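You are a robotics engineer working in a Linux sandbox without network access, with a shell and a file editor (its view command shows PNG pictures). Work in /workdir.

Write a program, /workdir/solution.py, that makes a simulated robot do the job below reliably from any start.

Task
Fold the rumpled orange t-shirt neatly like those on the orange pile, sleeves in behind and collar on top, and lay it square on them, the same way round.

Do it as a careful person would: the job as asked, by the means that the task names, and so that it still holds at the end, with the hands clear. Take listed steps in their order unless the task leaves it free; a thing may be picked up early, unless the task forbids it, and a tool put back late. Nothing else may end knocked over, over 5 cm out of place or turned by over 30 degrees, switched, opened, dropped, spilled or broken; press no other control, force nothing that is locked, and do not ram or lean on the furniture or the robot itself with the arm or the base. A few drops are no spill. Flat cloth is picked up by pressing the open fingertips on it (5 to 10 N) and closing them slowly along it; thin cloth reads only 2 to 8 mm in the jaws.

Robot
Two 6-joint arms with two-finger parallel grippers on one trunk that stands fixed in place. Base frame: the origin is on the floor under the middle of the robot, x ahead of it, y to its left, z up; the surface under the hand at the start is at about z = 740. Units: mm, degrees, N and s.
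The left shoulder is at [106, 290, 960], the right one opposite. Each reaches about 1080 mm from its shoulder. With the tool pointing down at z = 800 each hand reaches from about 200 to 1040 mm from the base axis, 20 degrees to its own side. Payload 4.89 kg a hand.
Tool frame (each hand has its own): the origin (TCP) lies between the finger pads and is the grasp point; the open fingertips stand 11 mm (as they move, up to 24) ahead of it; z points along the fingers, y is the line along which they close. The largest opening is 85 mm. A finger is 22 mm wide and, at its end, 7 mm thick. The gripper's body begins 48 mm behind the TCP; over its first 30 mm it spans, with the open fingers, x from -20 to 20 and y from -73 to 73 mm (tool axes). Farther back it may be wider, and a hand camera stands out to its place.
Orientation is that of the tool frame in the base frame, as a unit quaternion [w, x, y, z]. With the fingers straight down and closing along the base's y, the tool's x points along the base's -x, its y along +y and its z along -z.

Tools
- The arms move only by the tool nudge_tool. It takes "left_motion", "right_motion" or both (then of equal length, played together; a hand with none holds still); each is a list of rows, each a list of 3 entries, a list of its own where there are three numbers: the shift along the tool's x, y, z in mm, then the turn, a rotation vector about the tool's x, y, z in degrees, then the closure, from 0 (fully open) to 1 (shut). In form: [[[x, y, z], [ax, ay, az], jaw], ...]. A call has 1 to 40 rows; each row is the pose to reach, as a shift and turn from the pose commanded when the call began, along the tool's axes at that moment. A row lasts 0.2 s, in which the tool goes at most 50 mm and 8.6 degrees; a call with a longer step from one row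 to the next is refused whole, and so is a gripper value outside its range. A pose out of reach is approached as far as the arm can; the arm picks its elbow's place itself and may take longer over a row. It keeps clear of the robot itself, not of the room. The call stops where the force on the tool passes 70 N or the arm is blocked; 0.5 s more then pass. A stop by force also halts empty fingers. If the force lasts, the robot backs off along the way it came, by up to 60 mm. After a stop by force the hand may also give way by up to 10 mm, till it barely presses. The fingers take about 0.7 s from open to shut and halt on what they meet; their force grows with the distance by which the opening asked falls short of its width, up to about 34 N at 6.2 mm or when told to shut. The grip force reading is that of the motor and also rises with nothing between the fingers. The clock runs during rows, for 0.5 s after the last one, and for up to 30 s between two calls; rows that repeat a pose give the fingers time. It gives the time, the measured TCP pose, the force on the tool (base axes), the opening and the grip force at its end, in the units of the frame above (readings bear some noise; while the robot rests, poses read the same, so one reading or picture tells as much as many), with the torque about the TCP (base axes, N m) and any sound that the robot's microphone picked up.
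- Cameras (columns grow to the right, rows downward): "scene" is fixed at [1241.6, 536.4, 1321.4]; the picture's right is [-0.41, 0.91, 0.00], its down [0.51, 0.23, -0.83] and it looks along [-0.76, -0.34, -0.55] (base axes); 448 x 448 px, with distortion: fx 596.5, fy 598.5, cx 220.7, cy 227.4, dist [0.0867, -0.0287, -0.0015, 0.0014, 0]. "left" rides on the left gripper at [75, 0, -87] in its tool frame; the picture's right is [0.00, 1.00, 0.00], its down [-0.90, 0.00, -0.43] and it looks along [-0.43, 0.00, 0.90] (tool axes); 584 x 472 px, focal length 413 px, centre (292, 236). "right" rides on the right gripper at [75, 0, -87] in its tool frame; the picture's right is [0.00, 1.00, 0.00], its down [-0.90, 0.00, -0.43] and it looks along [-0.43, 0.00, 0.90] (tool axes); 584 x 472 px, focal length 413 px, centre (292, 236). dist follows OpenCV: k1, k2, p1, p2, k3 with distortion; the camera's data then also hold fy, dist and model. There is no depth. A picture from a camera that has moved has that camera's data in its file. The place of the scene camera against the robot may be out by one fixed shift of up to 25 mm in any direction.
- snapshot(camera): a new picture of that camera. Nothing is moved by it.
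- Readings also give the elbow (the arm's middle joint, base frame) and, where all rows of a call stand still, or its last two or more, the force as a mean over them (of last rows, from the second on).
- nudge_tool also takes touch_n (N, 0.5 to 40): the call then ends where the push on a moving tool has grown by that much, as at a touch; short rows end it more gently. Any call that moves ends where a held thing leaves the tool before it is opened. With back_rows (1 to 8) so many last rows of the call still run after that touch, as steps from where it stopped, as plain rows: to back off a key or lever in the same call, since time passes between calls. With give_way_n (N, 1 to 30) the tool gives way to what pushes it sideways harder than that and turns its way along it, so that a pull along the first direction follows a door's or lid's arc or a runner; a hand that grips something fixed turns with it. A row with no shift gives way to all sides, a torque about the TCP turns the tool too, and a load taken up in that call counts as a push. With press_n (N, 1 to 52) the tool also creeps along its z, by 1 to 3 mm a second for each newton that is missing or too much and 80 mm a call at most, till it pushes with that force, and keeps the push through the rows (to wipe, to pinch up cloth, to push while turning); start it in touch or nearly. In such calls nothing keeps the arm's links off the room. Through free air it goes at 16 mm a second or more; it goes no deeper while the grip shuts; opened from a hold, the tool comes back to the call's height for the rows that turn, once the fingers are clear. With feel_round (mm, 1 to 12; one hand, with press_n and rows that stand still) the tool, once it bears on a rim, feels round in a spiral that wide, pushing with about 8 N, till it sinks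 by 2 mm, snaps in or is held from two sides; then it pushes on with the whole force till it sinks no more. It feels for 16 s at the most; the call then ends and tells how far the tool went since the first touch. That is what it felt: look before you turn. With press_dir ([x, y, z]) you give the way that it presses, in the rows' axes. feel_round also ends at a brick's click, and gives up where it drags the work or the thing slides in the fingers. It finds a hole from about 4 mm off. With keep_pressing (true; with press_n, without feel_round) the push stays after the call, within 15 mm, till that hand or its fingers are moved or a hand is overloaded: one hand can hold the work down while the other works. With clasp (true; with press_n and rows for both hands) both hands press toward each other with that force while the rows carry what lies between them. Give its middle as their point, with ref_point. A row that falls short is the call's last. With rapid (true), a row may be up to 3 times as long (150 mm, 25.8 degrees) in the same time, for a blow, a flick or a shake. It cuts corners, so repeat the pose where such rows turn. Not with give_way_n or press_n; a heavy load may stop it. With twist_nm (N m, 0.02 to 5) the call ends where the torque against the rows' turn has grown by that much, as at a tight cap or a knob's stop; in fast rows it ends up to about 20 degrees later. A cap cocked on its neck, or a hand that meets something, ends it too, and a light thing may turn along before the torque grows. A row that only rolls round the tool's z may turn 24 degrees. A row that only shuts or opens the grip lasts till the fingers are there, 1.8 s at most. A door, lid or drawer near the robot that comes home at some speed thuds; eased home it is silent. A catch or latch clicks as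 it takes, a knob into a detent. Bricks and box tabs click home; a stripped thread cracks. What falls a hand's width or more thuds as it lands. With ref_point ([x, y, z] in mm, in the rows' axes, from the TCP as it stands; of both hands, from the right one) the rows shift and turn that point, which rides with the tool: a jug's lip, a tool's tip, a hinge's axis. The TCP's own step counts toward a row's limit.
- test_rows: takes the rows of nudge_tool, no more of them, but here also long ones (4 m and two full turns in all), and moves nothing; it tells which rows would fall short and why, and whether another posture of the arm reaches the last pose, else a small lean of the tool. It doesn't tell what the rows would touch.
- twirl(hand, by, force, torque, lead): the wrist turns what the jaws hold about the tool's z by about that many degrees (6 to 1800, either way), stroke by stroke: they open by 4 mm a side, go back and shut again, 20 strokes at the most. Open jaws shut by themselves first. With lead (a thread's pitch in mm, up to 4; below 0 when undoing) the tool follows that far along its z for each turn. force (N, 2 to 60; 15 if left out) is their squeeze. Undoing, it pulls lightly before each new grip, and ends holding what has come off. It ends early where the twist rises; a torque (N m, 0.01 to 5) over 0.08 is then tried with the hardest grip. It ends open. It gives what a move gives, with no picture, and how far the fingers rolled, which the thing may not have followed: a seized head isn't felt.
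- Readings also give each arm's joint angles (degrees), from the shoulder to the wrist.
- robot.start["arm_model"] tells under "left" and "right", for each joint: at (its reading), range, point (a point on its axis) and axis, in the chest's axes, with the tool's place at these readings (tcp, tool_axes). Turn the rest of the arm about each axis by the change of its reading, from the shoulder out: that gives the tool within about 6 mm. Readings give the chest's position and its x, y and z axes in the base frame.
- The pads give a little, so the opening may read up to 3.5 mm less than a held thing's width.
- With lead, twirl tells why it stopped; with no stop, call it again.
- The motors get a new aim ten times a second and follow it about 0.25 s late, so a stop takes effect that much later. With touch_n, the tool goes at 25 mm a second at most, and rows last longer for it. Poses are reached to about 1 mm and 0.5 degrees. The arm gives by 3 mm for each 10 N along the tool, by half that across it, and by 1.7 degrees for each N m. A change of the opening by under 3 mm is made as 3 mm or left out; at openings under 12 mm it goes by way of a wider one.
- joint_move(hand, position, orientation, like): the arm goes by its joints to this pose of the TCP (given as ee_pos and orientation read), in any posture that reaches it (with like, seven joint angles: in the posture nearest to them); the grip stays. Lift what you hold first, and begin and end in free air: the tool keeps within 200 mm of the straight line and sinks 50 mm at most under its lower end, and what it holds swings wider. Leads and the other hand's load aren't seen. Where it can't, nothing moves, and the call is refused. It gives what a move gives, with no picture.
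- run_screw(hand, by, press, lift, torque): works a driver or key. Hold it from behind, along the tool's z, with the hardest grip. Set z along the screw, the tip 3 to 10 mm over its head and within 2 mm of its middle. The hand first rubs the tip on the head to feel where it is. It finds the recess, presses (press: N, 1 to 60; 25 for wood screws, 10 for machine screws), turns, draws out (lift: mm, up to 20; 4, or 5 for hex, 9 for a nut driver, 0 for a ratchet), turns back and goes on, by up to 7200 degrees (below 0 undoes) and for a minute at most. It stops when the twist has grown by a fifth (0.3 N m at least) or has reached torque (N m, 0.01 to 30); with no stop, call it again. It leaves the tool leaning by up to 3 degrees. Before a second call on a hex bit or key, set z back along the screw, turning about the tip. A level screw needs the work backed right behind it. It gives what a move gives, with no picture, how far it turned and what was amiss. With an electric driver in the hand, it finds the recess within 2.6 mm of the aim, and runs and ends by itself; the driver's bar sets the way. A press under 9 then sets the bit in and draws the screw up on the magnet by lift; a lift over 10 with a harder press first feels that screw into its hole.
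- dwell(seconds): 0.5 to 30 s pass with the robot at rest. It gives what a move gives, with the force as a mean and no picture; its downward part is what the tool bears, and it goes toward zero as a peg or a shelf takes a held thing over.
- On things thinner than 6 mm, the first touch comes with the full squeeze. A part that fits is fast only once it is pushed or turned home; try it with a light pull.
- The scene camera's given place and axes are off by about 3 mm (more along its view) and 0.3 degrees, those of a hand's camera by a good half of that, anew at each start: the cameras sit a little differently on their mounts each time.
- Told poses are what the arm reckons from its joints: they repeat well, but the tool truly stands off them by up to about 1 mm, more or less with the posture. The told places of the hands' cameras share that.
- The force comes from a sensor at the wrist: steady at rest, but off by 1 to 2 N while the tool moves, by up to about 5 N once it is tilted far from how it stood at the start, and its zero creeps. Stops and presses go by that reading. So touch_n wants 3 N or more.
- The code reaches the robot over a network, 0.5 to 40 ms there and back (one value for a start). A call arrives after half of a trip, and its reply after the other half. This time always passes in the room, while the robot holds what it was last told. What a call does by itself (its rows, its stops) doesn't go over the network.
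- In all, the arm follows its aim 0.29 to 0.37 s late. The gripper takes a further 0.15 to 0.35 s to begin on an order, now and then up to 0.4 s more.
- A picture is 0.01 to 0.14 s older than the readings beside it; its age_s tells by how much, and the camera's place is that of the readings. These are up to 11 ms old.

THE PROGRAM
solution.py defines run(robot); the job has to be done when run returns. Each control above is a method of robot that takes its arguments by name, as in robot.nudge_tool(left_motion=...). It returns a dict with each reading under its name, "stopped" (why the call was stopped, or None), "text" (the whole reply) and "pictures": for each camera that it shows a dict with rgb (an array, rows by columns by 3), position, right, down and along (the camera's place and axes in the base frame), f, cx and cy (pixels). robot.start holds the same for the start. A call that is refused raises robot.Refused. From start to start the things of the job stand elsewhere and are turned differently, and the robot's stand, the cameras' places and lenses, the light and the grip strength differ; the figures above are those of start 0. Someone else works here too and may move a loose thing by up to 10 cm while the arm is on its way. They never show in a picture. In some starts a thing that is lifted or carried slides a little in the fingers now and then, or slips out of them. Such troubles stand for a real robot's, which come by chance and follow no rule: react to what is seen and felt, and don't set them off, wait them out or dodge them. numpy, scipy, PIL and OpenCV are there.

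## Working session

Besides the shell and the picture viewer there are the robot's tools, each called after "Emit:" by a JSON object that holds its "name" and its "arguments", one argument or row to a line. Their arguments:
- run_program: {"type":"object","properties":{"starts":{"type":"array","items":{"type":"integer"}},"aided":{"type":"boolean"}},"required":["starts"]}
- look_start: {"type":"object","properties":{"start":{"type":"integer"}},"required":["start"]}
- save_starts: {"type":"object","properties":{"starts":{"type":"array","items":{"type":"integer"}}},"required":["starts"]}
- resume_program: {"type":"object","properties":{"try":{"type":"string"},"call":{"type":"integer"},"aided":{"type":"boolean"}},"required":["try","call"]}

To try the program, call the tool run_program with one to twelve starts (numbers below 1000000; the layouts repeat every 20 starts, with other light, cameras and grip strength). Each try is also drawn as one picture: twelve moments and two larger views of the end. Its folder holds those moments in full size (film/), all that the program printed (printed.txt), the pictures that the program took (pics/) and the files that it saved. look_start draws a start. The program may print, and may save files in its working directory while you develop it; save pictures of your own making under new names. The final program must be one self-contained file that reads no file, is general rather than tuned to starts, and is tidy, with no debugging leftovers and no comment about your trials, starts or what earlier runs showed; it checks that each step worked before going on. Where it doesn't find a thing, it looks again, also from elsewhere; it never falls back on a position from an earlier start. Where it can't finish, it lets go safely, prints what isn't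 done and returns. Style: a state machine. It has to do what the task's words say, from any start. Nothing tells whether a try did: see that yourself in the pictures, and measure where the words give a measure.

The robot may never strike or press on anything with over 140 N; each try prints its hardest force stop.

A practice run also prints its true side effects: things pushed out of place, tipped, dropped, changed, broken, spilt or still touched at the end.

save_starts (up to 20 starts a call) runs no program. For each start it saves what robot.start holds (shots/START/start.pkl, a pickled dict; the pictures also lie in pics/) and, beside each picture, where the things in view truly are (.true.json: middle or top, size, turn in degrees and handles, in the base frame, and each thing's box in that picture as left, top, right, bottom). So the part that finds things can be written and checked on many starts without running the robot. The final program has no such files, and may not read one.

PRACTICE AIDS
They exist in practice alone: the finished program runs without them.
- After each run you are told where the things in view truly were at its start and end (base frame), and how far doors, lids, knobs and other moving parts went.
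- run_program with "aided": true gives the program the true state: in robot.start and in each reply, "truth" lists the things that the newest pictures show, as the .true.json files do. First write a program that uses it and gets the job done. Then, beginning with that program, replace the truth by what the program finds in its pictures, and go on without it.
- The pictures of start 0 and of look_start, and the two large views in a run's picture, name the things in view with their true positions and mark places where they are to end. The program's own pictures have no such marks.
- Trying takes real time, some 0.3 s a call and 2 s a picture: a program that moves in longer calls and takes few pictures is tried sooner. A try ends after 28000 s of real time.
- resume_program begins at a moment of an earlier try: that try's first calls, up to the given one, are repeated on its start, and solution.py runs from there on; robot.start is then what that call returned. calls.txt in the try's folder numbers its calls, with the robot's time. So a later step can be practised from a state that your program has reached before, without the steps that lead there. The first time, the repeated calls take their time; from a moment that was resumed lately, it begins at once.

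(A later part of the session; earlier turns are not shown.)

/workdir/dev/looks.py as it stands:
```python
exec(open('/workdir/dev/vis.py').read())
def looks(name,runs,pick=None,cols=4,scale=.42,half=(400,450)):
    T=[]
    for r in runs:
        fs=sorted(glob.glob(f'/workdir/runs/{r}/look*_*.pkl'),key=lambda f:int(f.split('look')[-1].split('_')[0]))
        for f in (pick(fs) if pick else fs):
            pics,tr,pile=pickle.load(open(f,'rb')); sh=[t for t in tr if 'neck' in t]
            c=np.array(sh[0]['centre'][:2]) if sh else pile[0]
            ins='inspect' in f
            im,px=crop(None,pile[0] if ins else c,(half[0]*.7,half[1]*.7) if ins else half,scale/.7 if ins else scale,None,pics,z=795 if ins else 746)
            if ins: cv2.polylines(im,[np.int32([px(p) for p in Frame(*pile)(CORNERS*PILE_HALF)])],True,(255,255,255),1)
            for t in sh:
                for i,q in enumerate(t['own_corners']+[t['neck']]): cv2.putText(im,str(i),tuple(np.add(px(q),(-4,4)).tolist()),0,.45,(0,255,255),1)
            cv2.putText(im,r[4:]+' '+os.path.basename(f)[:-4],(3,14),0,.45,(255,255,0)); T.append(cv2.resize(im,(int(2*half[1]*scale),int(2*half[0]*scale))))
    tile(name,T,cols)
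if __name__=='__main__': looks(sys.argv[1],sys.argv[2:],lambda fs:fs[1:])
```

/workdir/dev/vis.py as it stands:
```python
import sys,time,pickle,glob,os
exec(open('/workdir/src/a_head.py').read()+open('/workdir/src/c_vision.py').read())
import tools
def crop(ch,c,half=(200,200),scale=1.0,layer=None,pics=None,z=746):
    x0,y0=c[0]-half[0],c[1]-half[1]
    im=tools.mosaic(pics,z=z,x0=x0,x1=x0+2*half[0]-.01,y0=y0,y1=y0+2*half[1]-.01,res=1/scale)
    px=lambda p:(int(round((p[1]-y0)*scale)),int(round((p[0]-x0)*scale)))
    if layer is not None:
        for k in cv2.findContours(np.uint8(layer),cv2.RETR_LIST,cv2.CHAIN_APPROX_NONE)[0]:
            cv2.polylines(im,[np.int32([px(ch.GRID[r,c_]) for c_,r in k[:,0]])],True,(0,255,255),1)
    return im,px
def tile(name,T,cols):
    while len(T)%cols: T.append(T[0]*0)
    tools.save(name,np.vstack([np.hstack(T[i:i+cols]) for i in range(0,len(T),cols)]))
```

```bash
cd /workdir; for k in 80 89 84; do echo "=== $k"; cut -c1-190 runs/031_start$k/log.txt | grep -vE "^   pile|look -> judge|release"; done
```

```text
=== 80
     fit pile 0.98
#12 [7s 16r] survey -> make_room l:[400, 771, 1260, 0, 0, 0] w85.3 r:[400, -389, 1260, 0, 0, 0] w85.3
layout {'skew': [0, 0, -25, -20, 0, 0], 'pats': [((-140, -80), (-140, -80), 0, 8)], 'k': 0}
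#15 [21s 32r]   drag_pile  l:[420, 450, 1100, 0, 0, 0] w85.3 r:[673, -334, 761, 22, 0, 0] w86.0
#15 [21s 32r] make_room -> survey l:[420, 450, 1100, 0, 0, 0] w85.3 r:[673, -334, 761, 22, 0, 0] w86.0
     fit pile 0.94
#27 [29s 50r] survey -> make_room l:[400, 771, 1260, 0, 0, 0] w85.3 r:[400, -389, 1260, 0, 0, 0] w85.3
#27 [29s 52r] make_room -> judge l:[400, 771, 1260, 0, 0, 0] w85.3 r:[400, -389, 1260, 0, 0, 0] w85.3
     fit halved 0.26
     fit flat 0.17
     fit spread 0.32
#27 [29s 54r] judge -> unfold l:[400, 771, 1260, 0, 0, 0] w85.3 r:[400, -389, 1260, 0, 0, 0] w85.3
   truth [466, 211] [[323, 208], [462, 193], [408, 309], [377, 155]] [603, 179] [[449, 91], [320, 210], [488, 324], [602, 172]] 0.13 881.0
#30 [44s 109r]   pinch  l:[730, 388, 742, -31, 0, 0] w4.3 r:[420, -450, 1100, 0, 0, 0] w85.3
#37 [60s 305r]   pinch  l:[622, 780, 860, -31, 0, 0] w3.6 r:[629, 36, 742, 0, 0, 0] w2.4
#38 [63s 345r]   lift 744 l:[996, 573, 1246, -41, 0, 0] w3.6 r:[866, -160, 1246, -10, 0, 0] w2.4
#40 [65s 364r]   pull_taut 782 l:[1000, 596, 1246, -41, 0, 0] w3.6 r:[862, -184, 1246, -10, 0, 0] w2.4
#42 [72s 426r] unfold -> look l:[546, 671, 822, -41, 0, 0] w40.5 r:[410, -99, 822, -10, 0, 0] w40.5
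     find_pile True [ 672. -318.] -8.3
     fit halved 0.53
     fit flat 0.5
     fit spread 0.93
     print 2296.0 [504. -10.]
#50 [78s 439r] judge -> unfold l:[420, 450, 1100, 0, 0, 0] w85.3 r:[535, -294, 1260, 0, 0, 0] w85.3
   truth [399, 32] [[5, 244], [440, 181], [532, -356], [533, 337]] [664, -12] [[1, 232], [514, -369], [686, -86], [516, 354]] 0.7 761.0
#53 [86s 482r]   pinch  l:[552, 670, 742, 103, 0, 0] w3.6 r:[420, -450, 1100, 0, 0, 0] w85.3
#61 [105s 700r]   pinch  l:[622, 780, 860, 103, 0, 0] w3.2 r:[634, 24, 760, 0, 0, 0] w2.8
#62 [108s 741r]   lift 756 l:[933, 611, 1246, 97, 0, 0] w3.2 r:[867, -143, 1246, -6, 0, 0] w2.8
#64 [110s 761r]   pull_taut 794 l:[935, 635, 1246, 97, 0, 0] w3.2 r:[865, -167, 1246, -6, 0, 0] w2.8
#66 [115s 817r] unfold -> look l:[477, 670, 822, 97, 0, 0] w40.5 r:[407, -122, 822, -6, 0, 0] w39.6
     find_pile True [ 673. -318.] -8.3
     fit halved 0.52
     fit flat 0.49
     fit spread 0.89
     print 2372.0 [503.  -4.]
#74 [121s 838r] judge -> flatten l:[420, 450, 1100, 0, 0, 0] w84.8 r:[534, -298, 1260, 0, 0, 0] w85.3
   frame [289. 505.] -49 [1.01 1.01] 1
   truth [398, 42] [[-3, 253], [437, 202], [519, -330], [530, 339]] [664, -8] [[-5, 244], [519, -330], [684, -83], [509, 357]] 0.66 772.0
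#77 [130s 904r]   pinch  l:[474, 657, 742, 131, 0, 0] w3.6 r:[839, 224, 746, 23, 0, 0] w3.2
#78 [134s 958r]   lift 574 l:[405, 581, 1380, 91, 0, 0] w3.6 r:[405, 8, 1380, -17, 0, 0] w2.8
#80 [139s 1026r] flatten -> look l:[885, 581, 822, 91, 0, 0] w39.6 r:[885, 8, 822, -17, 0, 0] w39.6
     find_pile True [ 673. -319.] -8.3
     fit halved 0.5
     fit flat 0.91
     print 2376.0 [499.   5.]
#88 [146s 1043r] judge -> halve l:[420, 450, 1100, 0, 0, 0] w85.3 r:[534, -298, 1260, 0, 0, 0] w85.3
   frame [676. 584.] -94 [1.   0.98] 1
   truth [353, 3] [[-12, 226], [-1, -219], [515, -255], [539, 170]] [656, 5] [[-12, 226], [-1, -220], [601, -232], [586, 272]] 0.87 757.0
#92 [157s 1132r]   pinch  l:[870, 246, 760, -4, 10, 0] w3.2 r:[434, 263, 760, -4, 0, 0] w3.2
#93 [161s 1187r]   lift 444 l:[976, -76, 1170, 13, 0, 0] w3.2 r:[547, -191, 1170, 13, 0, 10] w3.2
   ! right hand out of reach, approached as far as the arm can row 5 (row 5: the arm would meet the other arm; short by 14.0 mm and 0.0 degrees)
#95 [168s 1278r] halve -> look l:[856, 369, 819, 13, 0, 0] w40.0 r:[427, 251, 807, 13, 0, 0] w40.0
     find_pile True [ 673. -318.] -8.3
     fit halved 0.85
     print 2244.0 [492.   6.]
#103 [175s 1293r] judge -> stack l:[420, 450, 1100, 0, 0, 0] w85.3 r:[535, -298, 1260, 0, 0, 0] w85.3
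   frame [554. 616.] -75 [1.   1.01] 1
   truth [482, 8] [[652, 248], [628, -211], [502, -257], [524, 271]] [657, 4] [[341, 245], [335, -230], [629, -214], [652, 248]] 0.51 774.0
#107 [186s 1412r]   pinch  l:[775, 328, 760, -75, 0, 0] w4.8 r:[845, 74, 760, 67, 0, 0] w4.1
#108 [190s 1469r]   lift 269 l:[518, -225, 1309, -9, 0, 0] w4.8 r:[784, -264, 1309, 134, 0, 0] w4.1
#111 [200s 1576r] stack -> inspect l:[527, -164, 864, -9, 0, 0] w40.5 r:[793, -203, 864, 134, 0, 0] w40.0
     print 2144.0 [-6.  4.]
#119 [207s 1590r] inspect -> fetch l:[420, 450, 1100, 0, 0, 0] w83.6 r:[750, -208, 1220, 0, 0, 0] w83.6
   truth [-60, -17] [[-195, -89], [-34, 34], [30, 36], [27, -28]] [158, -2] [[-176, 131], [-216, -137], [131, -149], [110, 144]] 0.3 839.0
dev stop at fetch
#123 [218s 1694r]   push_pile  l:[420, 450, 1100, 0, 0, 0] w83.6 r:[692, -196, 744, -98, 0, 0] w70.4
     find_pile True [705. -17.] -5.4
#125 [221s 1698r] put_pile_back -> None l:[420, 462, 1100, 0, 0, 0] w83.6 r:[582, 12, 1260, 0, 0, 0] w85.3
=== 89
     fit pile 0.92
#12 [7s 21r] survey -> make_room l:[400, 565, 1260, 0, 0, 0] w85.1 r:[400, -595, 1260, 0, 0, 0] w85.1
layout {'skew': [0, 0, -25, -20, 0, 0], 'pats': [((-130, -70), (-145, -90), 0, 4)], 'k': 9}
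#12 [7s 24r] make_room -> judge l:[400, 565, 1260, 0, 0, 0] w85.1 r:[400, -595, 1260, 0, 0, 0] w85.1
     fit halved 0.26
     fit flat 0.15
     fit spread 0.32
#12 [7s 28r] judge -> unfold l:[400, 565, 1260, 0, 0, 0] w85.1 r:[400, -595, 1260, 0, 0, 0] w85.1
   truth [493, 207] [[569, 325], [481, 220], [608, 201], [495, 311]] [393, 111] [[412, 296], [573, 327], [576, 128], [387, 115]] 0.13 881.0
#15 [21s 74r]   pinch  l:[653, 18, 742, -30, 0, 0] w4.3 r:[420, -450, 1100, 0, 0, 0] w85.1
#22 [38s 267r]   pinch  l:[634, 752, 860, -30, 0, 0] w3.6 r:[681, 12, 744, 0, 0, 0] w2.3
#23 [42s 316r]   lift 741 l:[933, 551, 1246, -39, 0, 0] w3.6 r:[868, -187, 1246, -8, 0, 0] w2.3
#25 [43s 332r]   pull_taut 779 l:[935, 575, 1246, -39, 0, 0] w4.0 r:[866, -211, 1246, -8, 0, 0] w2.3
#27 [49s 395r] unfold -> look l:[476, 610, 822, -39, 0, 0] w40.9 r:[408, -166, 822, -8, 0, 0] w40.3
     find_pile True [ 731. -337.] 20.5
     fit halved 0.61
     fit flat 0.5
     fit spread 0.92
     print 1688.0 [508.  -5.]
#35 [56s 420r] judge -> flatten l:[420, 450, 1100, 0, 0, 0] w85.1 r:[601, -386, 1260, 0, 0, 0] w85.1
   frame [290. 468.] -52 [1.01 1.  ] 1
   truth [409, 42] [[18, 245], [448, 228], [531, -306], [531, 338]] [660, -13] [[18, 245], [549, -313], [680, -90], [515, 356]] 0.62 768.0
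#38 [64s 470r]   pinch  l:[487, 590, 743, 128, 0, 0] w4.3 r:[820, 163, 744, 8, 0, 0] w2.0
#39 [68s 511r]   lift 550 l:[405, 541, 1380, 90, 0, 0] w4.0 r:[405, -8, 1380, -30, 0, 0] w2.0
#41 [74s 575r] flatten -> look l:[885, 541, 822, 90, 0, 0] w40.0 r:[885, -8, 822, -30, 0, 0] w40.0
     find_pile True [ 731. -337.] 20.5
     fit halved 0.49
     fit flat 0.9
     print 1780.0 [505.  23.]
#49 [80s 590r] judge -> halve l:[420, 450, 1100, 0, 0, 0] w85.1 r:[600, -386, 1260, 0, 0, 0] w84.8
   frame [664. 553.] -95 [0.98 1.  ] 1
   truth [356, 9] [[-12, 233], [-7, -232], [538, -246], [553, 213]] [656, 23] [[-12, 233], [-7, -232], [621, -203], [575, 273]] 0.87 762.0
#52 [90s 650r]   pinch  l:[856, 221, 742, -5, 0, 0] w4.9 r:[420, 242, 744, -5, 0, 10] w2.3
#53 [93s 690r]   lift 445 l:[1010, -6, 1170, 18, 0, 0] w4.3 r:[592, -158, 1170, 18, 0, 10] w2.0
#55 [99s 764r] halve -> look l:[853, 427, 824, 18, 0, 0] w40.3 r:[435, 275, 824, 18, 0, 0] w40.0
     find_pile True [ 732. -337.] 20.5
     fit halved 0.91
     print 2052.0 [496.   8.]
#63 [105s 778r] judge -> stack l:[420, 450, 1100, 0, 0, 0] w85.1 r:[600, -386, 1260, 0, 0, 0] w85.1
   frame [539. 643.] -70 [1.   1.01] 1
   truth [480, 3] [[642, 242], [632, -231], [494, -251], [538, 263]] [659, 4] [[328, 239], [327, -235], [632, -231], [642, 242]] 0.5 771.0
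#66 [112s 790r]   drag_pile  l:[420, 450, 1100, 0, 0, 0] w85.1 r:[689, -225, 762, -5, 0, 0] w86.4
#66 [112s 790r] stack -> look l:[420, 450, 1100, 0, 0, 0] w85.1 r:[689, -225, 762, -5, 0, 0] w86.4
   stopped stopped in row 3 (right hand): the held thing left the tool; the commanded pose is now the measured one
#67 [113s 793r] look TROUBLE stopped in row 3 (right hand): the held thing left the tool; the commanded pose is now the measured one l:[426, 444, 1106, 0, 0, 0] w85.1 r:[679, -213, 903, -4, 
#67 [113s 793r] recover -> survey l:[426, 444, 1106, 0, 0, 0] w85.1 r:[679, -213, 903, -4, 0, 0] w85.1
     fit pile 0.96
#79 [121s 812r] survey -> make_room l:[400, 565, 1260, 0, 0, 0] w85.1 r:[400, -595, 1260, 0, 0, 0] w85.1
#79 [121s 813r] make_room -> judge l:[400, 565, 1260, 0, 0, 0] w85.1 r:[400, -595, 1260, 0, 0, 0] w85.1
     fit halved 0.89
     print 1896.0 [497.  11.]
#79 [121s 814r] judge -> stack l:[400, 565, 1260, 0, 0, 0] w85.1 r:[400, -595, 1260, 0, 0, 0] w85.1
   frame [534. 640.] -70 [1.   1.01] 1
   truth [481, 7] [[644, 245], [632, -227], [494, -247], [540, 267]] [660, 7] [[329, 244], [327, -231], [632, -227], [644, 245]] 0.5 771.0
#83 [135s 935r]   pinch  l:[780, 373, 760, -70, 0, 0] w5.9 r:[872, 126, 760, 34, 0, 0] w4.3
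#84 [140s 1021r]   lift 269 l:[516, -236, 1309, 21, 0, 0] w5.2 r:[767, -141, 1309, 124, 0, 10] w4.3
#87 [149s 1192r] stack -> inspect l:[494, -178, 864, 21, 0, 0] w40.3 r:[745, -83, 864, 124, 0, 0] w40.3
     print 1740.0 [8. 3.]
#95 [156s 1208r] inspect -> fetch l:[420, 450, 1100, 0, 0, 0] w83.2 r:[710, -109, 1220, 0, 0, 0] w83.2
   truth [-14, -11] [[100, 34], [107, -44], [84, -11], [37, -15]] [161, 6] [[126, 154], [-165, 133], [-131, -137], [154, -160]] 0.29 834.0
dev stop at fetch
#99 [164s 1272r]   push_pile  l:[420, 450, 1100, 0, 0, 0] w83.2 r:[665, -160, 744, -69, 0, 0] w69.1
     find_pile True [ 730. -331.] 23.6
#101 [166s 1279r] put_pile_back -> None l:[420, 450, 1100, 0, 0, 0] w83.2 r:[601, -387, 1260, 0, 0, 0] w84.4
=== 84
     fit pile 0.99
#12 [8s 19r] survey -> make_room l:[400, 759, 1260, 0, 0, 0] w85.1 r:[400, -401, 1260, 0, 0, 0] w85.1
layout {'skew': [-15, -15, -30, -30, -10, 0], 'pats': [((-130, -70), (-130, -95), 90, 4)], 'k': 4}
#12 [8s 23r] make_room -> judge l:[400, 759, 1260, 0, 0, 0] w85.1 r:[400, -401, 1260, 0, 0, 0] w85.1
     fit halved 0.22
     fit flat 0.15
     fit spread 0.3
#12 [8s 27r] judge -> unfold l:[400, 759, 1260, 0, 0, 0] w85.1 r:[400, -401, 1260, 0, 0, 0] w85.1
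   truth [483, 214] [[340, 211], [478, 197], [423, 312], [394, 158]] [620, 183] [[454, 97], [337, 213], [503, 327], [619, 176]] 0.13 881.0
#15 [21s 68r]   pinch  l:[487, 177, 742, -14, 0, 0] w4.0 r:[420, -450, 1100, 0, 0, 0] w85.1
#23 [40s 281r]   pinch  l:[502, 774, 860, -14, 0, 0] w4.0 r:[574, 64, 760, 0, 0, 0] w3.6
#24 [43s 320r]   lift 714 l:[859, 583, 1246, -25, 0, 0] w4.0 r:[797, -127, 1246, -11, 0, 0] w3.6
#26 [44s 340r]   pull_taut 752 l:[861, 607, 1246, -25, 0, 0] w4.0 r:[795, -151, 1246, -11, 0, 0] w3.6
#28 [50s 403r] unfold -> look l:[403, 642, 822, -25, 0, 0] w40.0 r:[337, -106, 822, -11, 0, 0] w40.3
     find_pile True [ 827. -275.] 7.4
     fit halved 0.56
     fit flat 0.49
     fit spread 0.96
     print 1796.0 [501.   2.]
#36 [56s 417r] judge -> flatten l:[420, 450, 1100, 0, 0, 0] w85.1 r:[687, -290, 1260, 0, 0, 0] w85.1
   frame [224. 513.] -50 [1.   1.01] 1
   truth [404, 43] [[-1, 224], [453, 214], [558, -316], [534, 336]] [663, -18] [[-1, 218], [549, -334], [682, 57], [519, 355]] 0.63 774.0
#39 [64s 469r]   pinch  l:[406, 638, 742, 130, 0, 0] w4.0 r:[772, 220, 744, 13, 0, 0] w2.0
#40 [68s 513r]   lift 564 l:[357, 619, 1380, 89, 0, 0] w4.0 r:[357, 54, 1380, -28, 0, 0] w2.0
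#42 [74s 576r] flatten -> look l:[837, 619, 822, 89, 0, 0] w40.0 r:[837, 54, 822, -28, 0, 0] w40.0
     find_pile True [ 827. -276.] 7.3
     fit halved 0.5
     fit flat 0.83
     print 2028.0 [499.  10.]
#50 [80s 589r] judge -> unfold l:[420, 450, 1100, 0, 0, 0] w85.1 r:[688, -293, 1260, 0, 0, 0] w85.1
   truth [353, -6] [[-32, -217], [-4, 223], [522, 177], [548, -203]] [661, -6] [[-32, -217], [-4, 223], [610, 215], [561, -285]] 0.85 768.0
#53 [89s 633r]   pinch  l:[423, 633, 743, 120, 0, 0] w2.3 r:[420, -450, 1100, 0, 0, 0] w85.1
#61 [110s 874r]   pinch  l:[502, 762, 860, 120, 0, 0] w2.3 r:[582, 47, 760, 0, 0, 0] w2.3
#62 [112s 912r]   lift 719 l:[860, 586, 1246, 108, 0, 0] w2.3 r:[797, -130, 1246, -11, 0, 0] w2.3
#65 [115s 945r]   pull_taut 781 l:[863, 622, 1246, 108, 0, 0] w2.3 r:[794, -166, 1246, -11, 0, 0] w2.3
#67 [121s 1001r] unfold -> look l:[404, 657, 822, 108, 0, 0] w40.3 r:[336, -121, 822, -11, 0, 0] w40.3
     find_pile True [ 827. -276.] 7.4
     fit halved 0.77
     fit flat 0.41
     fit spread 0.56
#75 [127s 1013r] judge -> unfold l:[420, 450, 1100, 0, 0, 0] w83.5 r:[688, -293, 1260, 0, 0, 0] w83.5
   truth [328, 122] [[529, 347], [743, -54], [413, 329], [-1, 219]] [74, 162] [[735, -65], [-19, 32], [12, 241], [525, 353]] 0.58 769.0
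#79 [137s 1091r]   pinch  l:[330, -105, 760, -119, 0, 0] w4.9 r:[420, -554, 1100, 0, 0, 0] w83.5
#87 [156s 1333r]   pinch  l:[502, 762, 860, -108, 0, 0] w2.9 r:[386, 111, 760, 0, 0, 0] w4.9
#88 [159s 1375r]   lift 661 l:[857, 545, 1246, -103, 0, 0] w2.9 r:[799, -113, 1246, 5, 0, 0] w4.3
#91 [162s 1399r]   pull_taut 723 l:[860, 581, 1246, -103, 0, 0] w2.9 r:[796, -149, 1246, 5, 0, 0] w5.2
#93 [168s 1454r] unfold -> look l:[402, 616, 822, -103, 0, 0] w40.0 r:[338, -104, 822, 5, 0, 0] w40.0
     find_pile True [ 827. -275.] 7.3
     fit halved 0.72
     fit flat 0.39
     fit spread 0.58
#101 [174s 1468r] judge -> unfold l:[420, 450, 1100, 0, 0, 0] w83.2 r:[688, -294, 1260, 0, 0, 0] w85.1
   truth [288, 108] [[147, -138], [-141, 237], [221, -112], [616, 51]] [536, 80] [[589, 239], [-141, 237], [147, -138], [607, 29]] 0.56 774.0
#104 [184s 1514r]   pinch  l:[332, -93, 743, -116, 0, 0] w2.0 r:[420, -543, 1100, 0, 0, 0] w85.1
   stopped stopped in row 13 (left hand): the held thing left the tool; the commanded pose is now the measured one
#105 [187s 1552r] unfold TROUBLE the shirt slipped from a hand l:[502, 12, 1527, -116, 0, 0] w0.0 r:[420, -543, 1100, 0, 0, 0] w85.1
#105 [187s 1552r] recover -> survey l:[502, 12, 1527, -116, 0, 0] w0.0 r:[420, -543, 1100, 0, 0, 0] w85.1
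     fit pile 0.99
#117 [196s 1577r] survey -> make_room l:[400, 759, 1260, 0, 0, 0] w85.1 r:[400, -401, 1260, 0, 0, 0] w85.1
#117 [196s 1578r] make_room -> judge l:[400, 759, 1260, 0, 0, 0] w85.1 r:[400, -401, 1260, 0, 0, 0] w85.1
     fit halved 0.3
     fit flat 0.25
     fit spread 0.42
#117 [196s 1580r] judge -> unfold l:[400, 759, 1260, 0, 0, 0] w85.1 r:[400, -401, 1260, 0, 0, 0] w85.1
   truth [370, 172] [[343, 300], [219, 238], [268, 131], [602, 177]] [512, 171] [[527, 336], [185, 219], [272, 61], [602, 153]] 0.24 855.0
#120 [209s 1623r]   pinch  l:[387, 11, 742, 10, 0, 0] w4.0 r:[420, -450, 1100, 0, 0, 0] w85.1
#128 [227s 1795r]   pinch  l:[502, 774, 860, 10, 0, 0] w1.6 r:[476, 79, 760, 0, 0, 0] w2.0
#129 [230s 1820r]   lift 696 l:[859, 574, 1246, 7, 0, 0] w2.0 r:[798, -119, 1246, -3, 0, 0] w2.0
#131 [233s 1839r]   pull_taut 734 l:[861, 598, 1246, 7, 0, 0] w2.0 r:[796, -143, 1246, -3, 0, 0] w2.0
#133 [238s 1880r] unfold -> look l:[402, 633, 822, 7, 0, 0] w40.0 r:[338, -97, 822, -3, 0, 0] w40.0
     find_pile True [ 827. -276.] 7.3
     fit halved 0.69
     fit flat 0.41
     fit spread 0.64
     print 620.0 [473.  51.]
#141 [244s 1892r] judge -> flatten l:[420, 450, 1100, 0, 0, 0] w85.1 r:[687, -290, 1260, 0, 0, 0] w85.1
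   frame [579. 509.] -120 [1.   0.99] 1
   truth [313, 90] [[-29, -205], [67, 243], [527, 327], [251, 241]] [569, 149] [[-32, -215], [658, 91], [507, 342], [-3, 109]] 0.61 778.0
dev stop at flatten
#141 [244s 1892r] put_pile_back -> None l:[420, 450, 1100, 0, 0, 0] w85.1 r:[687, -290, 1260, 0, 0, 0] w85.1
```

```bash
cd /workdir/dev; python3 looks.py l 031_start80 031_start89 031_start84
```

```text
(no output)
```

View /workdir/pics/l.png

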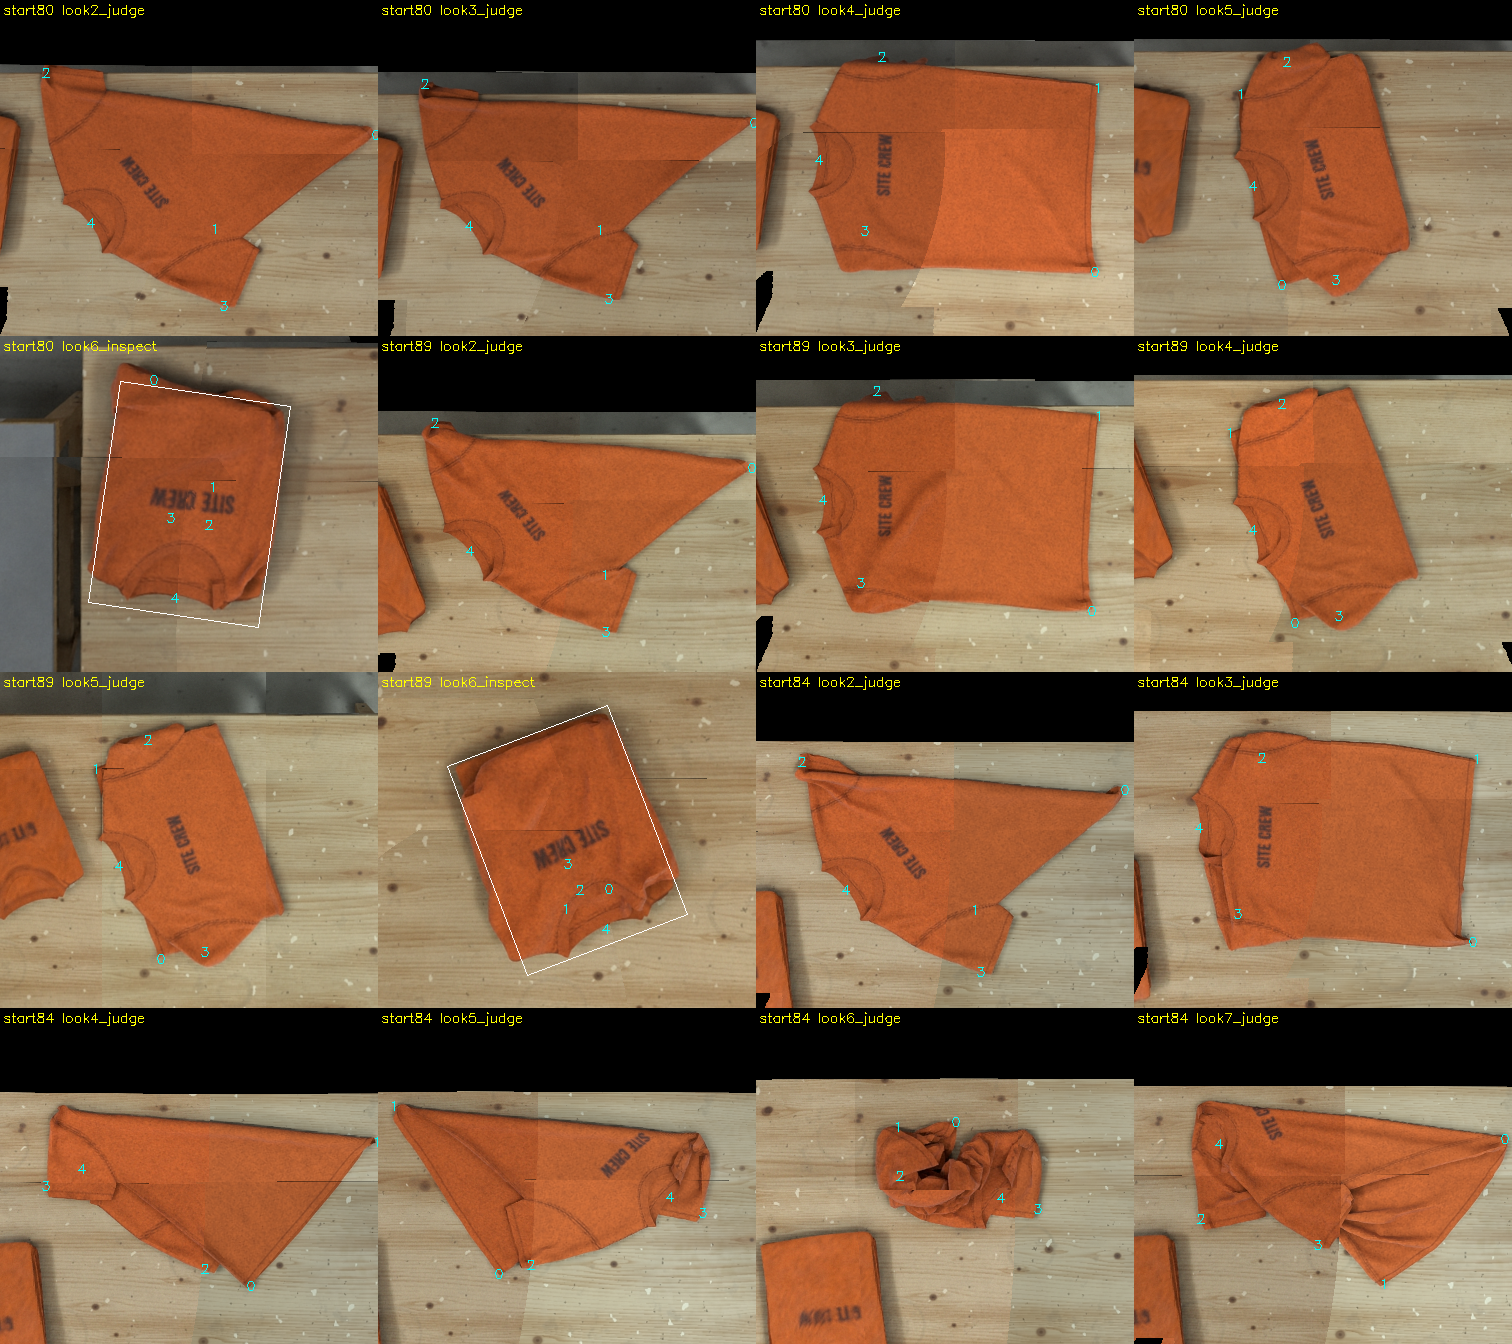

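```bash
cd /workdir; for k in 99 83 95; do echo "=== $k"; cut -c1-190 runs/031_start$k/log.txt | grep -vE "^   pile|look -> judge|release|fit halved 0.[2-6]|fit flat 0.[1-5]|find_pile True.*xx|survey|make_room|lift 7|pull_taut"; done
```

```text
=== 99
     fit pile 0.95
layout {'pats': [((-140, -80), (-140, -80), 0, 8)], 'k': 19}
     fit spread 0.31
#12 [8s 29r] judge -> unfold l:[400, 684, 1260, 0, 0, 0] w85.1 r:[400, -476, 1260, 0, 0, 0] w85.1
   truth [465, 222] [[591, 156], [478, 235], [470, 107], [570, 228]] [361, 316] [[538, 319], [592, 152], [395, 133], [366, 322]] 0.13 881.0
#15 [24s 78r]   pinch  l:[608, 54, 743, -26, 0, 0] w3.8 r:[420, -450, 1100, 0, 0, 0] w85.1
#23 [42s 294r]   pinch  l:[586, 790, 860, -26, 0, 0] w3.5 r:[608, 58, 760, 0, 0, 0] w2.6
#28 [53s 405r] unfold -> look l:[382, 633, 822, -27, 0, 0] w40.3 r:[382, -137, 822, -2, 0, 0] w40.3
     find_pile True [ 712. -285.] 18.2
     fit spread 0.98
     print 1936.0 [506.  -7.]
#36 [59s 420r] judge -> flatten l:[420, 450, 1100, 0, 0, 0] w85.1 r:[579, -326, 1260, 0, 0, 0] w85.1
   frame [222. 470.] -41 [1.   1.01] 1
   truth [401, 32] [[-2, 230], [442, 185], [532, -352], [539, 329]] [665, -15] [[-2, 230], [509, -364], [688, -91], [526, 351]] 0.68 765.0
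#39 [68s 474r]   pinch  l:[384, 629, 741, 139, 0, 0] w3.5 r:[804, 266, 746, 26, 0, 0] w3.5
#40 [72s 520r]   lift 563 l:[369, 598, 1380, 90, 0, 0] w3.5 r:[369, 35, 1380, -23, 0, 0] w3.5
#42 [78s 582r] flatten -> look l:[849, 598, 822, 90, 0, 0] w39.7 r:[849, 35, 822, -23, 0, 0] w40.3
     find_pile True [ 712. -285.] 18.2
     fit flat 0.83
     print 2112.0 [500.   3.]
#50 [84s 600r] judge -> flatten l:[420, 450, 1100, 0, 0, 0] w85.1 r:[579, -328, 1260, 0, 0, 0] w85.1
   frame [649. 598.] -95 [0.98 0.98] -1
   truth [355, -1] [[-22, -212], [-4, 204], [525, 268], [537, -195]] [658, -8] [[-22, -214], [-5, 216], [604, 242], [580, -274]] 0.87 767.0
#53 [92s 661r]   pinch  l:[451, 602, 743, 84, 0, 0] w4.5 r:[371, 60, 743, 85, 0, 0] w3.5
#54 [96s 748r]   lift 556 l:[875, 655, 1380, 93, 0, 0] w3.8 r:[875, 98, 1380, 93, 0, 0] w2.6
#56 [102s 849r] flatten -> look l:[395, 655, 822, 93, 0, 0] w40.6 r:[395, 98, 822, 93, 0, 0] w39.7
     find_pile True [ 712. -285.] 18.2
     fit flat 0.9
     print 2048.0 [508. -20.]
#64 [109s 864r] judge -> halve l:[420, 450, 1100, 0, 0, 0] w85.1 r:[579, -329, 1260, 0, 0, 0] w85.1
   frame [623. 684.] -89 [1.   0.99] -1
   truth [359, 1] [[-4, 220], [10, -238], [560, -148], [510, 212]] [658, -7] [[-4, 233], [3, -250], [595, -233], [593, 250]] 0.87 767.0
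#68 [120s 962r]   pinch  l:[843, 368, 760, 1, 0, 0] w5.8 r:[425, 343, 760, 1, 0, 10] w2.9
#69 [124s 1004r]   lift 427 l:[954, -55, 1170, 18, 0, 0] w5.1 r:[553, -201, 1170, 18, 0, 10] w2.9
#71 [130s 1063r] halve -> look l:[797, 378, 824, 18, 0, 0] w40.0 r:[395, 232, 824, 18, 0, 0] w40.0
     find_pile True [ 712. -285.] 18.1
     fit halved 0.84
     print 1784.0 [502.  -6.]
#79 [136s 1077r] judge -> stack l:[420, 450, 1100, 0, 0, 0] w85.1 r:[579, -329, 1260, 0, 0, 0] w85.1
   frame [476. 602.] -70 [1.02 1.  ] -1
   truth [484, 14] [[624, 236], [598, -193], [564, -172], [531, 275]] [664, 13] [[330, 247], [331, -220], [591, -236], [627, 257]] 0.48 777.0
#83 [146s 1175r]   pinch  l:[721, 326, 760, -70, 0, 0] w5.1 r:[815, 72, 760, -70, 0, 0] w7.0
#84 [150s 1247r]   lift 276 l:[528, -271, 1309, 18, 0, 0] w4.8 r:[791, -185, 1309, 18, 0, 0] w7.0
#87 [159s 1376r] stack -> inspect l:[509, -212, 864, 18, 0, 0] w40.3 r:[771, -126, 864, 18, 0, 0] w40.3
     print 1808.0 [ -4. -13.]
#95 [166s 1390r] inspect -> put_pile_back l:[420, 450, 1100, 0, 0, 0] w85.1 r:[731, -152, 1200, 0, 0, 0] w83.5
   truth [-24, 8] [[123, 44], [105, -34], [8, 68], [28, 9]] [156, -9] [[135, 131], [-174, 133], [-187, -118], [126, -139]] 0.29 827.0
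#98 [172s 1420r] pressed [-0.6 -0.5  1.9] l:[420, 450, 1100, 0, 0, 0] w85.1 r:[604, -405, 788, 18, 0, 0] w60.8
     print 1824.0 [ -4. -14.]
#107 [181s 1449r] inspect -> put_pile_back l:[420, 450, 1100, 0, 0, 0] w85.1 r:[731, -152, 1200, 0, 0, 0] w83.8
   truth [-24, 8] [[123, 44], [105, -34], [8, 68], [28, 9]] [156, -9] [[135, 131], [-174, 133], [-187, -120], [126, -139]] 0.29 822.0
#107 [181s 1449r] put_pile_back -> None l:[420, 450, 1100, 0, 0, 0] w85.1 r:[731, -152, 1200, 0, 0, 0] w83.8
=== 83
     fit pile 0.87
layout {'pats': [((-130, -70), (-145, -90), 0, 4)], 'k': 3}
     fit spread 0.32
#12 [7s 23r] judge -> unfold l:[400, 564, 1260, 0, 0, 0] w85.1 r:[400, -596, 1260, 0, 0, 0] w85.1
   truth [493, 205] [[570, 324], [482, 220], [609, 199], [496, 310]] [391, 112] [[404, 287], [574, 325], [580, 131], [386, 117]] 0.13 881.0
#15 [22s 67r]   pinch  l:[502, -100, 742, -4, 0, 0] w4.0 r:[420, -549, 1100, 0, 0, 0] w85.1
#22 [38s 250r]   pinch  l:[502, 760, 860, -4, 0, 0] w3.6 r:[633, 41, 742, 0, 0, 0] w4.0
#28 [49s 381r] unfold -> look l:[405, 601, 822, -19, 0, 0] w39.5 r:[335, -189, 822, -15, 0, 0] w40.1
     find_pile True [ 567. -390.] 10.6
     fit spread 0.8
     print 2220.0 [503.  -6.]
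#36 [55s 398r] judge -> flatten l:[420, 450, 1100, 0, 0, 0] w84.7 r:[432, -413, 1260, 0, 0, 0] w85.1
   frame [224. 448.] -50 [0.99 1.  ] 1
   truth [402, 31] [[21, 247], [427, 175], [548, -321], [497, 316]] [665, -5] [[17, 236], [536, -334], [683, -82], [493, 347]] 0.65 769.0
#39 [65s 459r]   pinch  l:[417, 575, 742, 129, 0, 0] w4.0 r:[755, 164, 742, 130, 0, 0] w3.2
#40 [69s 515r]   lift 541 l:[357, 557, 1380, 90, 0, 0] w3.6 r:[357, 16, 1380, 90, 0, 0] w3.2
#42 [74s 579r] flatten -> look l:[837, 557, 822, 90, 0, 0] w39.5 r:[837, 16, 822, 90, 0, 0] w40.1
     find_pile True [ 567. -390.] 10.7
     fit flat 0.94
     print 2240.0 [498.  15.]
#50 [81s 591r] judge -> halve l:[420, 450, 1100, 0, 0, 0] w85.1 r:[429, -416, 1260, 0, 0, 0] w85.1
   frame [615. 572.] -93 [0.98 0.99] 1
   truth [353, 6] [[-6, 231], [-5, -222], [523, -192], [535, 159]] [658, 15] [[-6, 231], [-4, -224], [610, -203], [583, 255]] 0.84 765.0
#53 [92s 648r]   pinch  l:[815, 244, 742, -3, 0, 0] w3.6 r:[389, 256, 743, -3, 0, 0] w4.0
#54 [95s 695r]   lift 435 l:[941, -4, 1170, 24, 0, 0] w3.6 r:[546, -188, 1170, 24, 0, 10] w4.0
#56 [102s 770r] halve -> look l:[746, 413, 824, 24, 0, 0] w39.5 r:[352, 229, 824, 24, 0, 0] w40.1
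     find_pile True [ 567. -390.] 10.6
     fit halved 0.85
     print 1928.0 [494.   8.]
#64 [108s 784r] judge -> stack l:[420, 450, 1100, 0, 0, 0] w85.1 r:[429, -416, 1260, 0, 0, 0] w85.1
   frame [409. 601.] -64 [0.99 1.01] 1
   truth [481, -1] [[657, 230], [603, -161], [495, -273], [513, 265]] [659, 6] [[329, 236], [323, -236], [633, -199], [657, 230]] 0.49 781.0
#67 [115s 797r]   drag_pile  l:[420, 450, 1100, 0, 0, 0] w85.1 r:[545, -273, 761, -12, 0, 0] w86.5
#67 [115s 797r] stack -> look l:[420, 450, 1100, 0, 0, 0] w85.1 r:[545, -273, 761, -12, 0, 0] w86.5
     find_pile True [ 549. -304.] 10.2
     fit halved 0.85
     print 1936.0 [493.   8.]
#75 [121s 812r] judge -> stack l:[420, 450, 1100, 0, 0, 0] w85.1 r:[411, -318, 1260, 0, 0, 0] w85.1
   frame [409. 602.] -64 [1.   1.01] 1
   truth [481, -2] [[657, 230], [603, -162], [495, -274], [513, 265]] [659, 5] [[330, 236], [323, -236], [632, -200], [657, 230]] 0.49 781.0
#79 [132s 925r]   pinch  l:[680, 363, 760, -64, 0, 0] w4.8 r:[799, 125, 760, -64, 0, 0] w6.8
#80 [137s 1008r]   lift 270 l:[372, -265, 1309, 10, 0, -30] w4.4 r:[638, -217, 1309, 10, 0, 0] w6.8
#83 [146s 1145r] stack -> inspect l:[361, -204, 864, 10, 0, 0] w40.5 r:[627, -156, 864, 10, 0, 0] w39.5
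     print 2184.0 [-14.   8.]
#91 [154s 1160r] inspect -> put_pile_back l:[420, 450, 1100, 0, 0, 0] w85.1 r:[587, -176, 1260, 0, 0, 0] w83.6
   truth [-21, 4] [[154, 68], [116, -14], [16, 30], [9, -13]] [155, 2] [[154, 131], [-170, 136], [-169, -116], [142, -130]] 0.27 831.0
#94 [161s 1211r] pressed [-0.1  0.4  1.9] l:[420, 450, 1100, 0, 0, 0] w85.1 r:[431, -395, 797, 10, 0, 0] w59.3
#95 [162s 1241r] stroked [-0.2  1.2  1.8] l:[420, 450, 1100, 0, 0, 0] w85.1 r:[422, -418, 796, 10, 0, 0] w58.7
     print 2264.0 [-20.  -1.]
#104 [171s 1275r] inspect -> put_pile_back l:[420, 450, 1100, 0, 0, 0] w85.1 r:[587, -176, 1260, 0, 0, 0] w83.6
   truth [-22, 1] [[152, 67], [116, -14], [16, 30], [8, -16]] [154, -2] [[155, 126], [-170, 136], [-176, -126], [143, -132]] 0.28 818.0
#108 [179s 1326r]   push_pile  l:[420, 450, 1100, 0, 0, 0] w85.1 r:[529, -205, 744, 100, 0, 0] w69.9
     find_pile True [ 569. -395.] 11.1
#110 [182s 1331r] put_pile_back -> None l:[420, 450, 1100, 0, 0, 0] w85.1 r:[429, -415, 1260, 0, 0, 0] w84.4
=== 95
     fit pile 0.84
layout {'skew': [-15, -15, -30, -30, -10, 0], 'pats': [((-140, -80), (-140, -80), 90, 8)], 'k': 15}
     fit spread 0.31
#12 [8s 27r] judge -> unfold l:[400, 386, 1260, 0, 0, 0] w85.2 r:[400, -774, 1260, 0, 0, 0] w85.2
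   truth [502, 197] [[400, 298], [511, 214], [391, 168], [476, 299]] [623, 127] [[560, 302], [397, 298], [449, 98], [627, 133]] 0.13 881.0
#15 [22s 73r]   pinch  l:[693, -238, 742, 7, 0, 0] w4.0 r:[420, -687, 1100, 0, 0, 0] w85.2
#22 [39s 275r]   pinch  l:[622, 638, 860, 7, 0, 0] w4.0 r:[572, -83, 742, 0, 0, 0] w4.0
#27 [49s 400r] unfold -> look l:[487, 451, 822, 6, 0, 0] w40.0 r:[421, -307, 822, -1, 0, 0] w40.0
     find_pile True [ 937. -500.] -8.2
     fit spread 0.97
     print 2216.0 [500.  -7.]
#35 [55s 416r] judge -> flatten l:[420, 450, 1100, 0, 0, 0] w85.2 r:[794, -487, 1200, 0, 0, 0] w84.8
   frame [314. 312.] -46 [1.   1.01] 1
   truth [399, 33] [[8, 213], [436, 177], [527, -353], [536, 334]] [667, -14] [[3, 217], [510, -372], [685, -87], [520, 353]] 0.69 770.0
#38 [64s 464r]   pinch  l:[485, 450, 740, 135, 0, 0] w4.5 r:[881, 62, 743, -2, 0, 0] w2.5
#39 [67s 505r]   lift 562 l:[417, 458, 1380, 89, 0, 0] w4.5 r:[417, -105, 1380, -48, 0, 0] w2.5
#41 [73s 565r] flatten -> look l:[897, 458, 822, 89, 0, 0] w40.0 r:[897, -105, 822, -48, 0, 0] w40.5
     find_pile True [ 937. -500.] -8.2
     fit flat 0.88
     print 2332.0 [503.  10.]
#49 [79s 583r] judge -> halve l:[420, 450, 1100, 0, 0, 0] w85.2 r:[799, -480, 1180, 0, 0, 0] w85.2
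   frame [688. 463.] -96 [0.97 0.99] 1
   truth [355, 4] [[-18, 216], [-7, -215], [524, -257], [548, 204]] [659, 11] [[-20, 216], [-7, -215], [606, -231], [573, 285]] 0.86 768.0
#53 [90s 656r]   pinch  l:[876, 128, 760, -6, 10, 0] w3.5 r:[439, 158, 760, -5, 0, 10] w4.5
#54 [94s 696r]   lift 445 l:[976, -74, 1170, 13, 0, 0] w3.5 r:[546, -189, 1170, 13, 0, 10] w4.5
   ! right hand out of reach, approached as far as the arm can row 5 (row 5: the arm would meet the other arm; short by 13.0 mm and 0.0 degrees)
#56 [99s 767r] halve -> look l:[856, 370, 821, 13, 0, 0] w40.8 r:[427, 254, 808, 13, 0, 0] w40.5
     find_pile True [ 937. -499.] -8.3
     fit halved 0.88
     print 2332.0 [495.   8.]
#64 [105s 780r] judge -> stack l:[420, 450, 1100, 0, 0, 0] w85.2 r:[798, -480, 1180, 0, 0, 0] w84.8
   frame [560. 616.] -75 [0.98 1.01] 1
   truth [484, 7] [[656, 234], [619, -222], [486, -248], [504, 279]] [662, 3] [[333, 245], [335, -236], [619, -222], [654, 242]] 0.5 779.0
#67 [113s 794r]   drag_pile  l:[420, 450, 1100, 0, 0, 0] w85.2 r:[891, -265, 762, -14, 0, 0] w86.0
#67 [113s 794r] stack -> look l:[420, 450, 1100, 0, 0, 0] w85.2 r:[891, -265, 762, -14, 0, 0] w86.0
     find_pile True [ 892. -289.] -8.4
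     fit halved 0.88
     print 2352.0 [495.   8.]
#75 [120s 808r] judge -> stack l:[420, 450, 1100, 0, 0, 0] w85.2 r:[754, -264, 1220, 0, 0, 0] w85.2
   frame [560. 616.] -75 [0.98 1.01] 1
   truth [484, 7] [[656, 233], [619, -223], [486, -249], [504, 278]] [662, 2] [[332, 245], [335, -237], [619, -223], [654, 242]] 0.5 779.0
#79 [129s 913r]   pinch  l:[780, 331, 760, -75, 0, 0] w6.5 r:[846, 84, 760, 54, 0, 0] w4.5
#80 [134s 985r]   lift 261 l:[739, -211, 1309, -6, 0, 0] w6.0 r:[1000, -235, 1309, 124, 0, 10] w4.5
#83 [143s 1131r] stack -> inspect l:[750, -135, 864, -9, 0, 0] w40.0 r:[1009, -173, 864, 121, 0, 10] w40.5
     print 2348.0 [-2.  8.]
#91 [150s 1148r] inspect -> put_pile_back l:[420, 450, 1100, 0, 0, 0] w83.2 r:[849, -429, 1120, 0, 0, 0] w82.8
   truth [-22, -10] [[109, 27], [68, -30], [47, 8], [35, -14]] [161, 3] [[-169, 124], [-169, -139], [141, -162], [111, 149]] 0.29 825.0
#94 [156s 1185r] pressed [ 0.3 -0.2  1.8] l:[420, 450, 1100, 0, 0, 0] w83.2 r:[741, -349, 791, 81, 0, 0] w58.8
     print 2320.0 [-2.  7.]
#103 [164s 1214r] inspect -> put_pile_back l:[420, 450, 1100, 0, 0, 0] w83.2 r:[849, -429, 1120, 0, 0, 0] w83.2
   truth [-22, -10] [[109, 27], [68, -30], [47, 8], [35, -14]] [161, 3] [[-169, 124], [-170, -139], [140, -162], [111, 149]] 0.3 822.0
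#107 [173s 1310r]   push_pile  l:[420, 450, 1100, 0, 0, 0] w83.2 r:[908, -304, 744, 82, 0, 0] w71.2
     find_pile True [ 919. -503.] -9.3
#109 [176s 1325r] put_pile_back -> None l:[420, 450, 1100, 0, 0, 0] w83.2 r:[799, -479, 1180, 0, 0, 0] w84.8
```

```bash
cd /workdir/dev; python3 fin.py f 031_start99 031_start83 031_start95 031_start89
```

```text
(no output)
```

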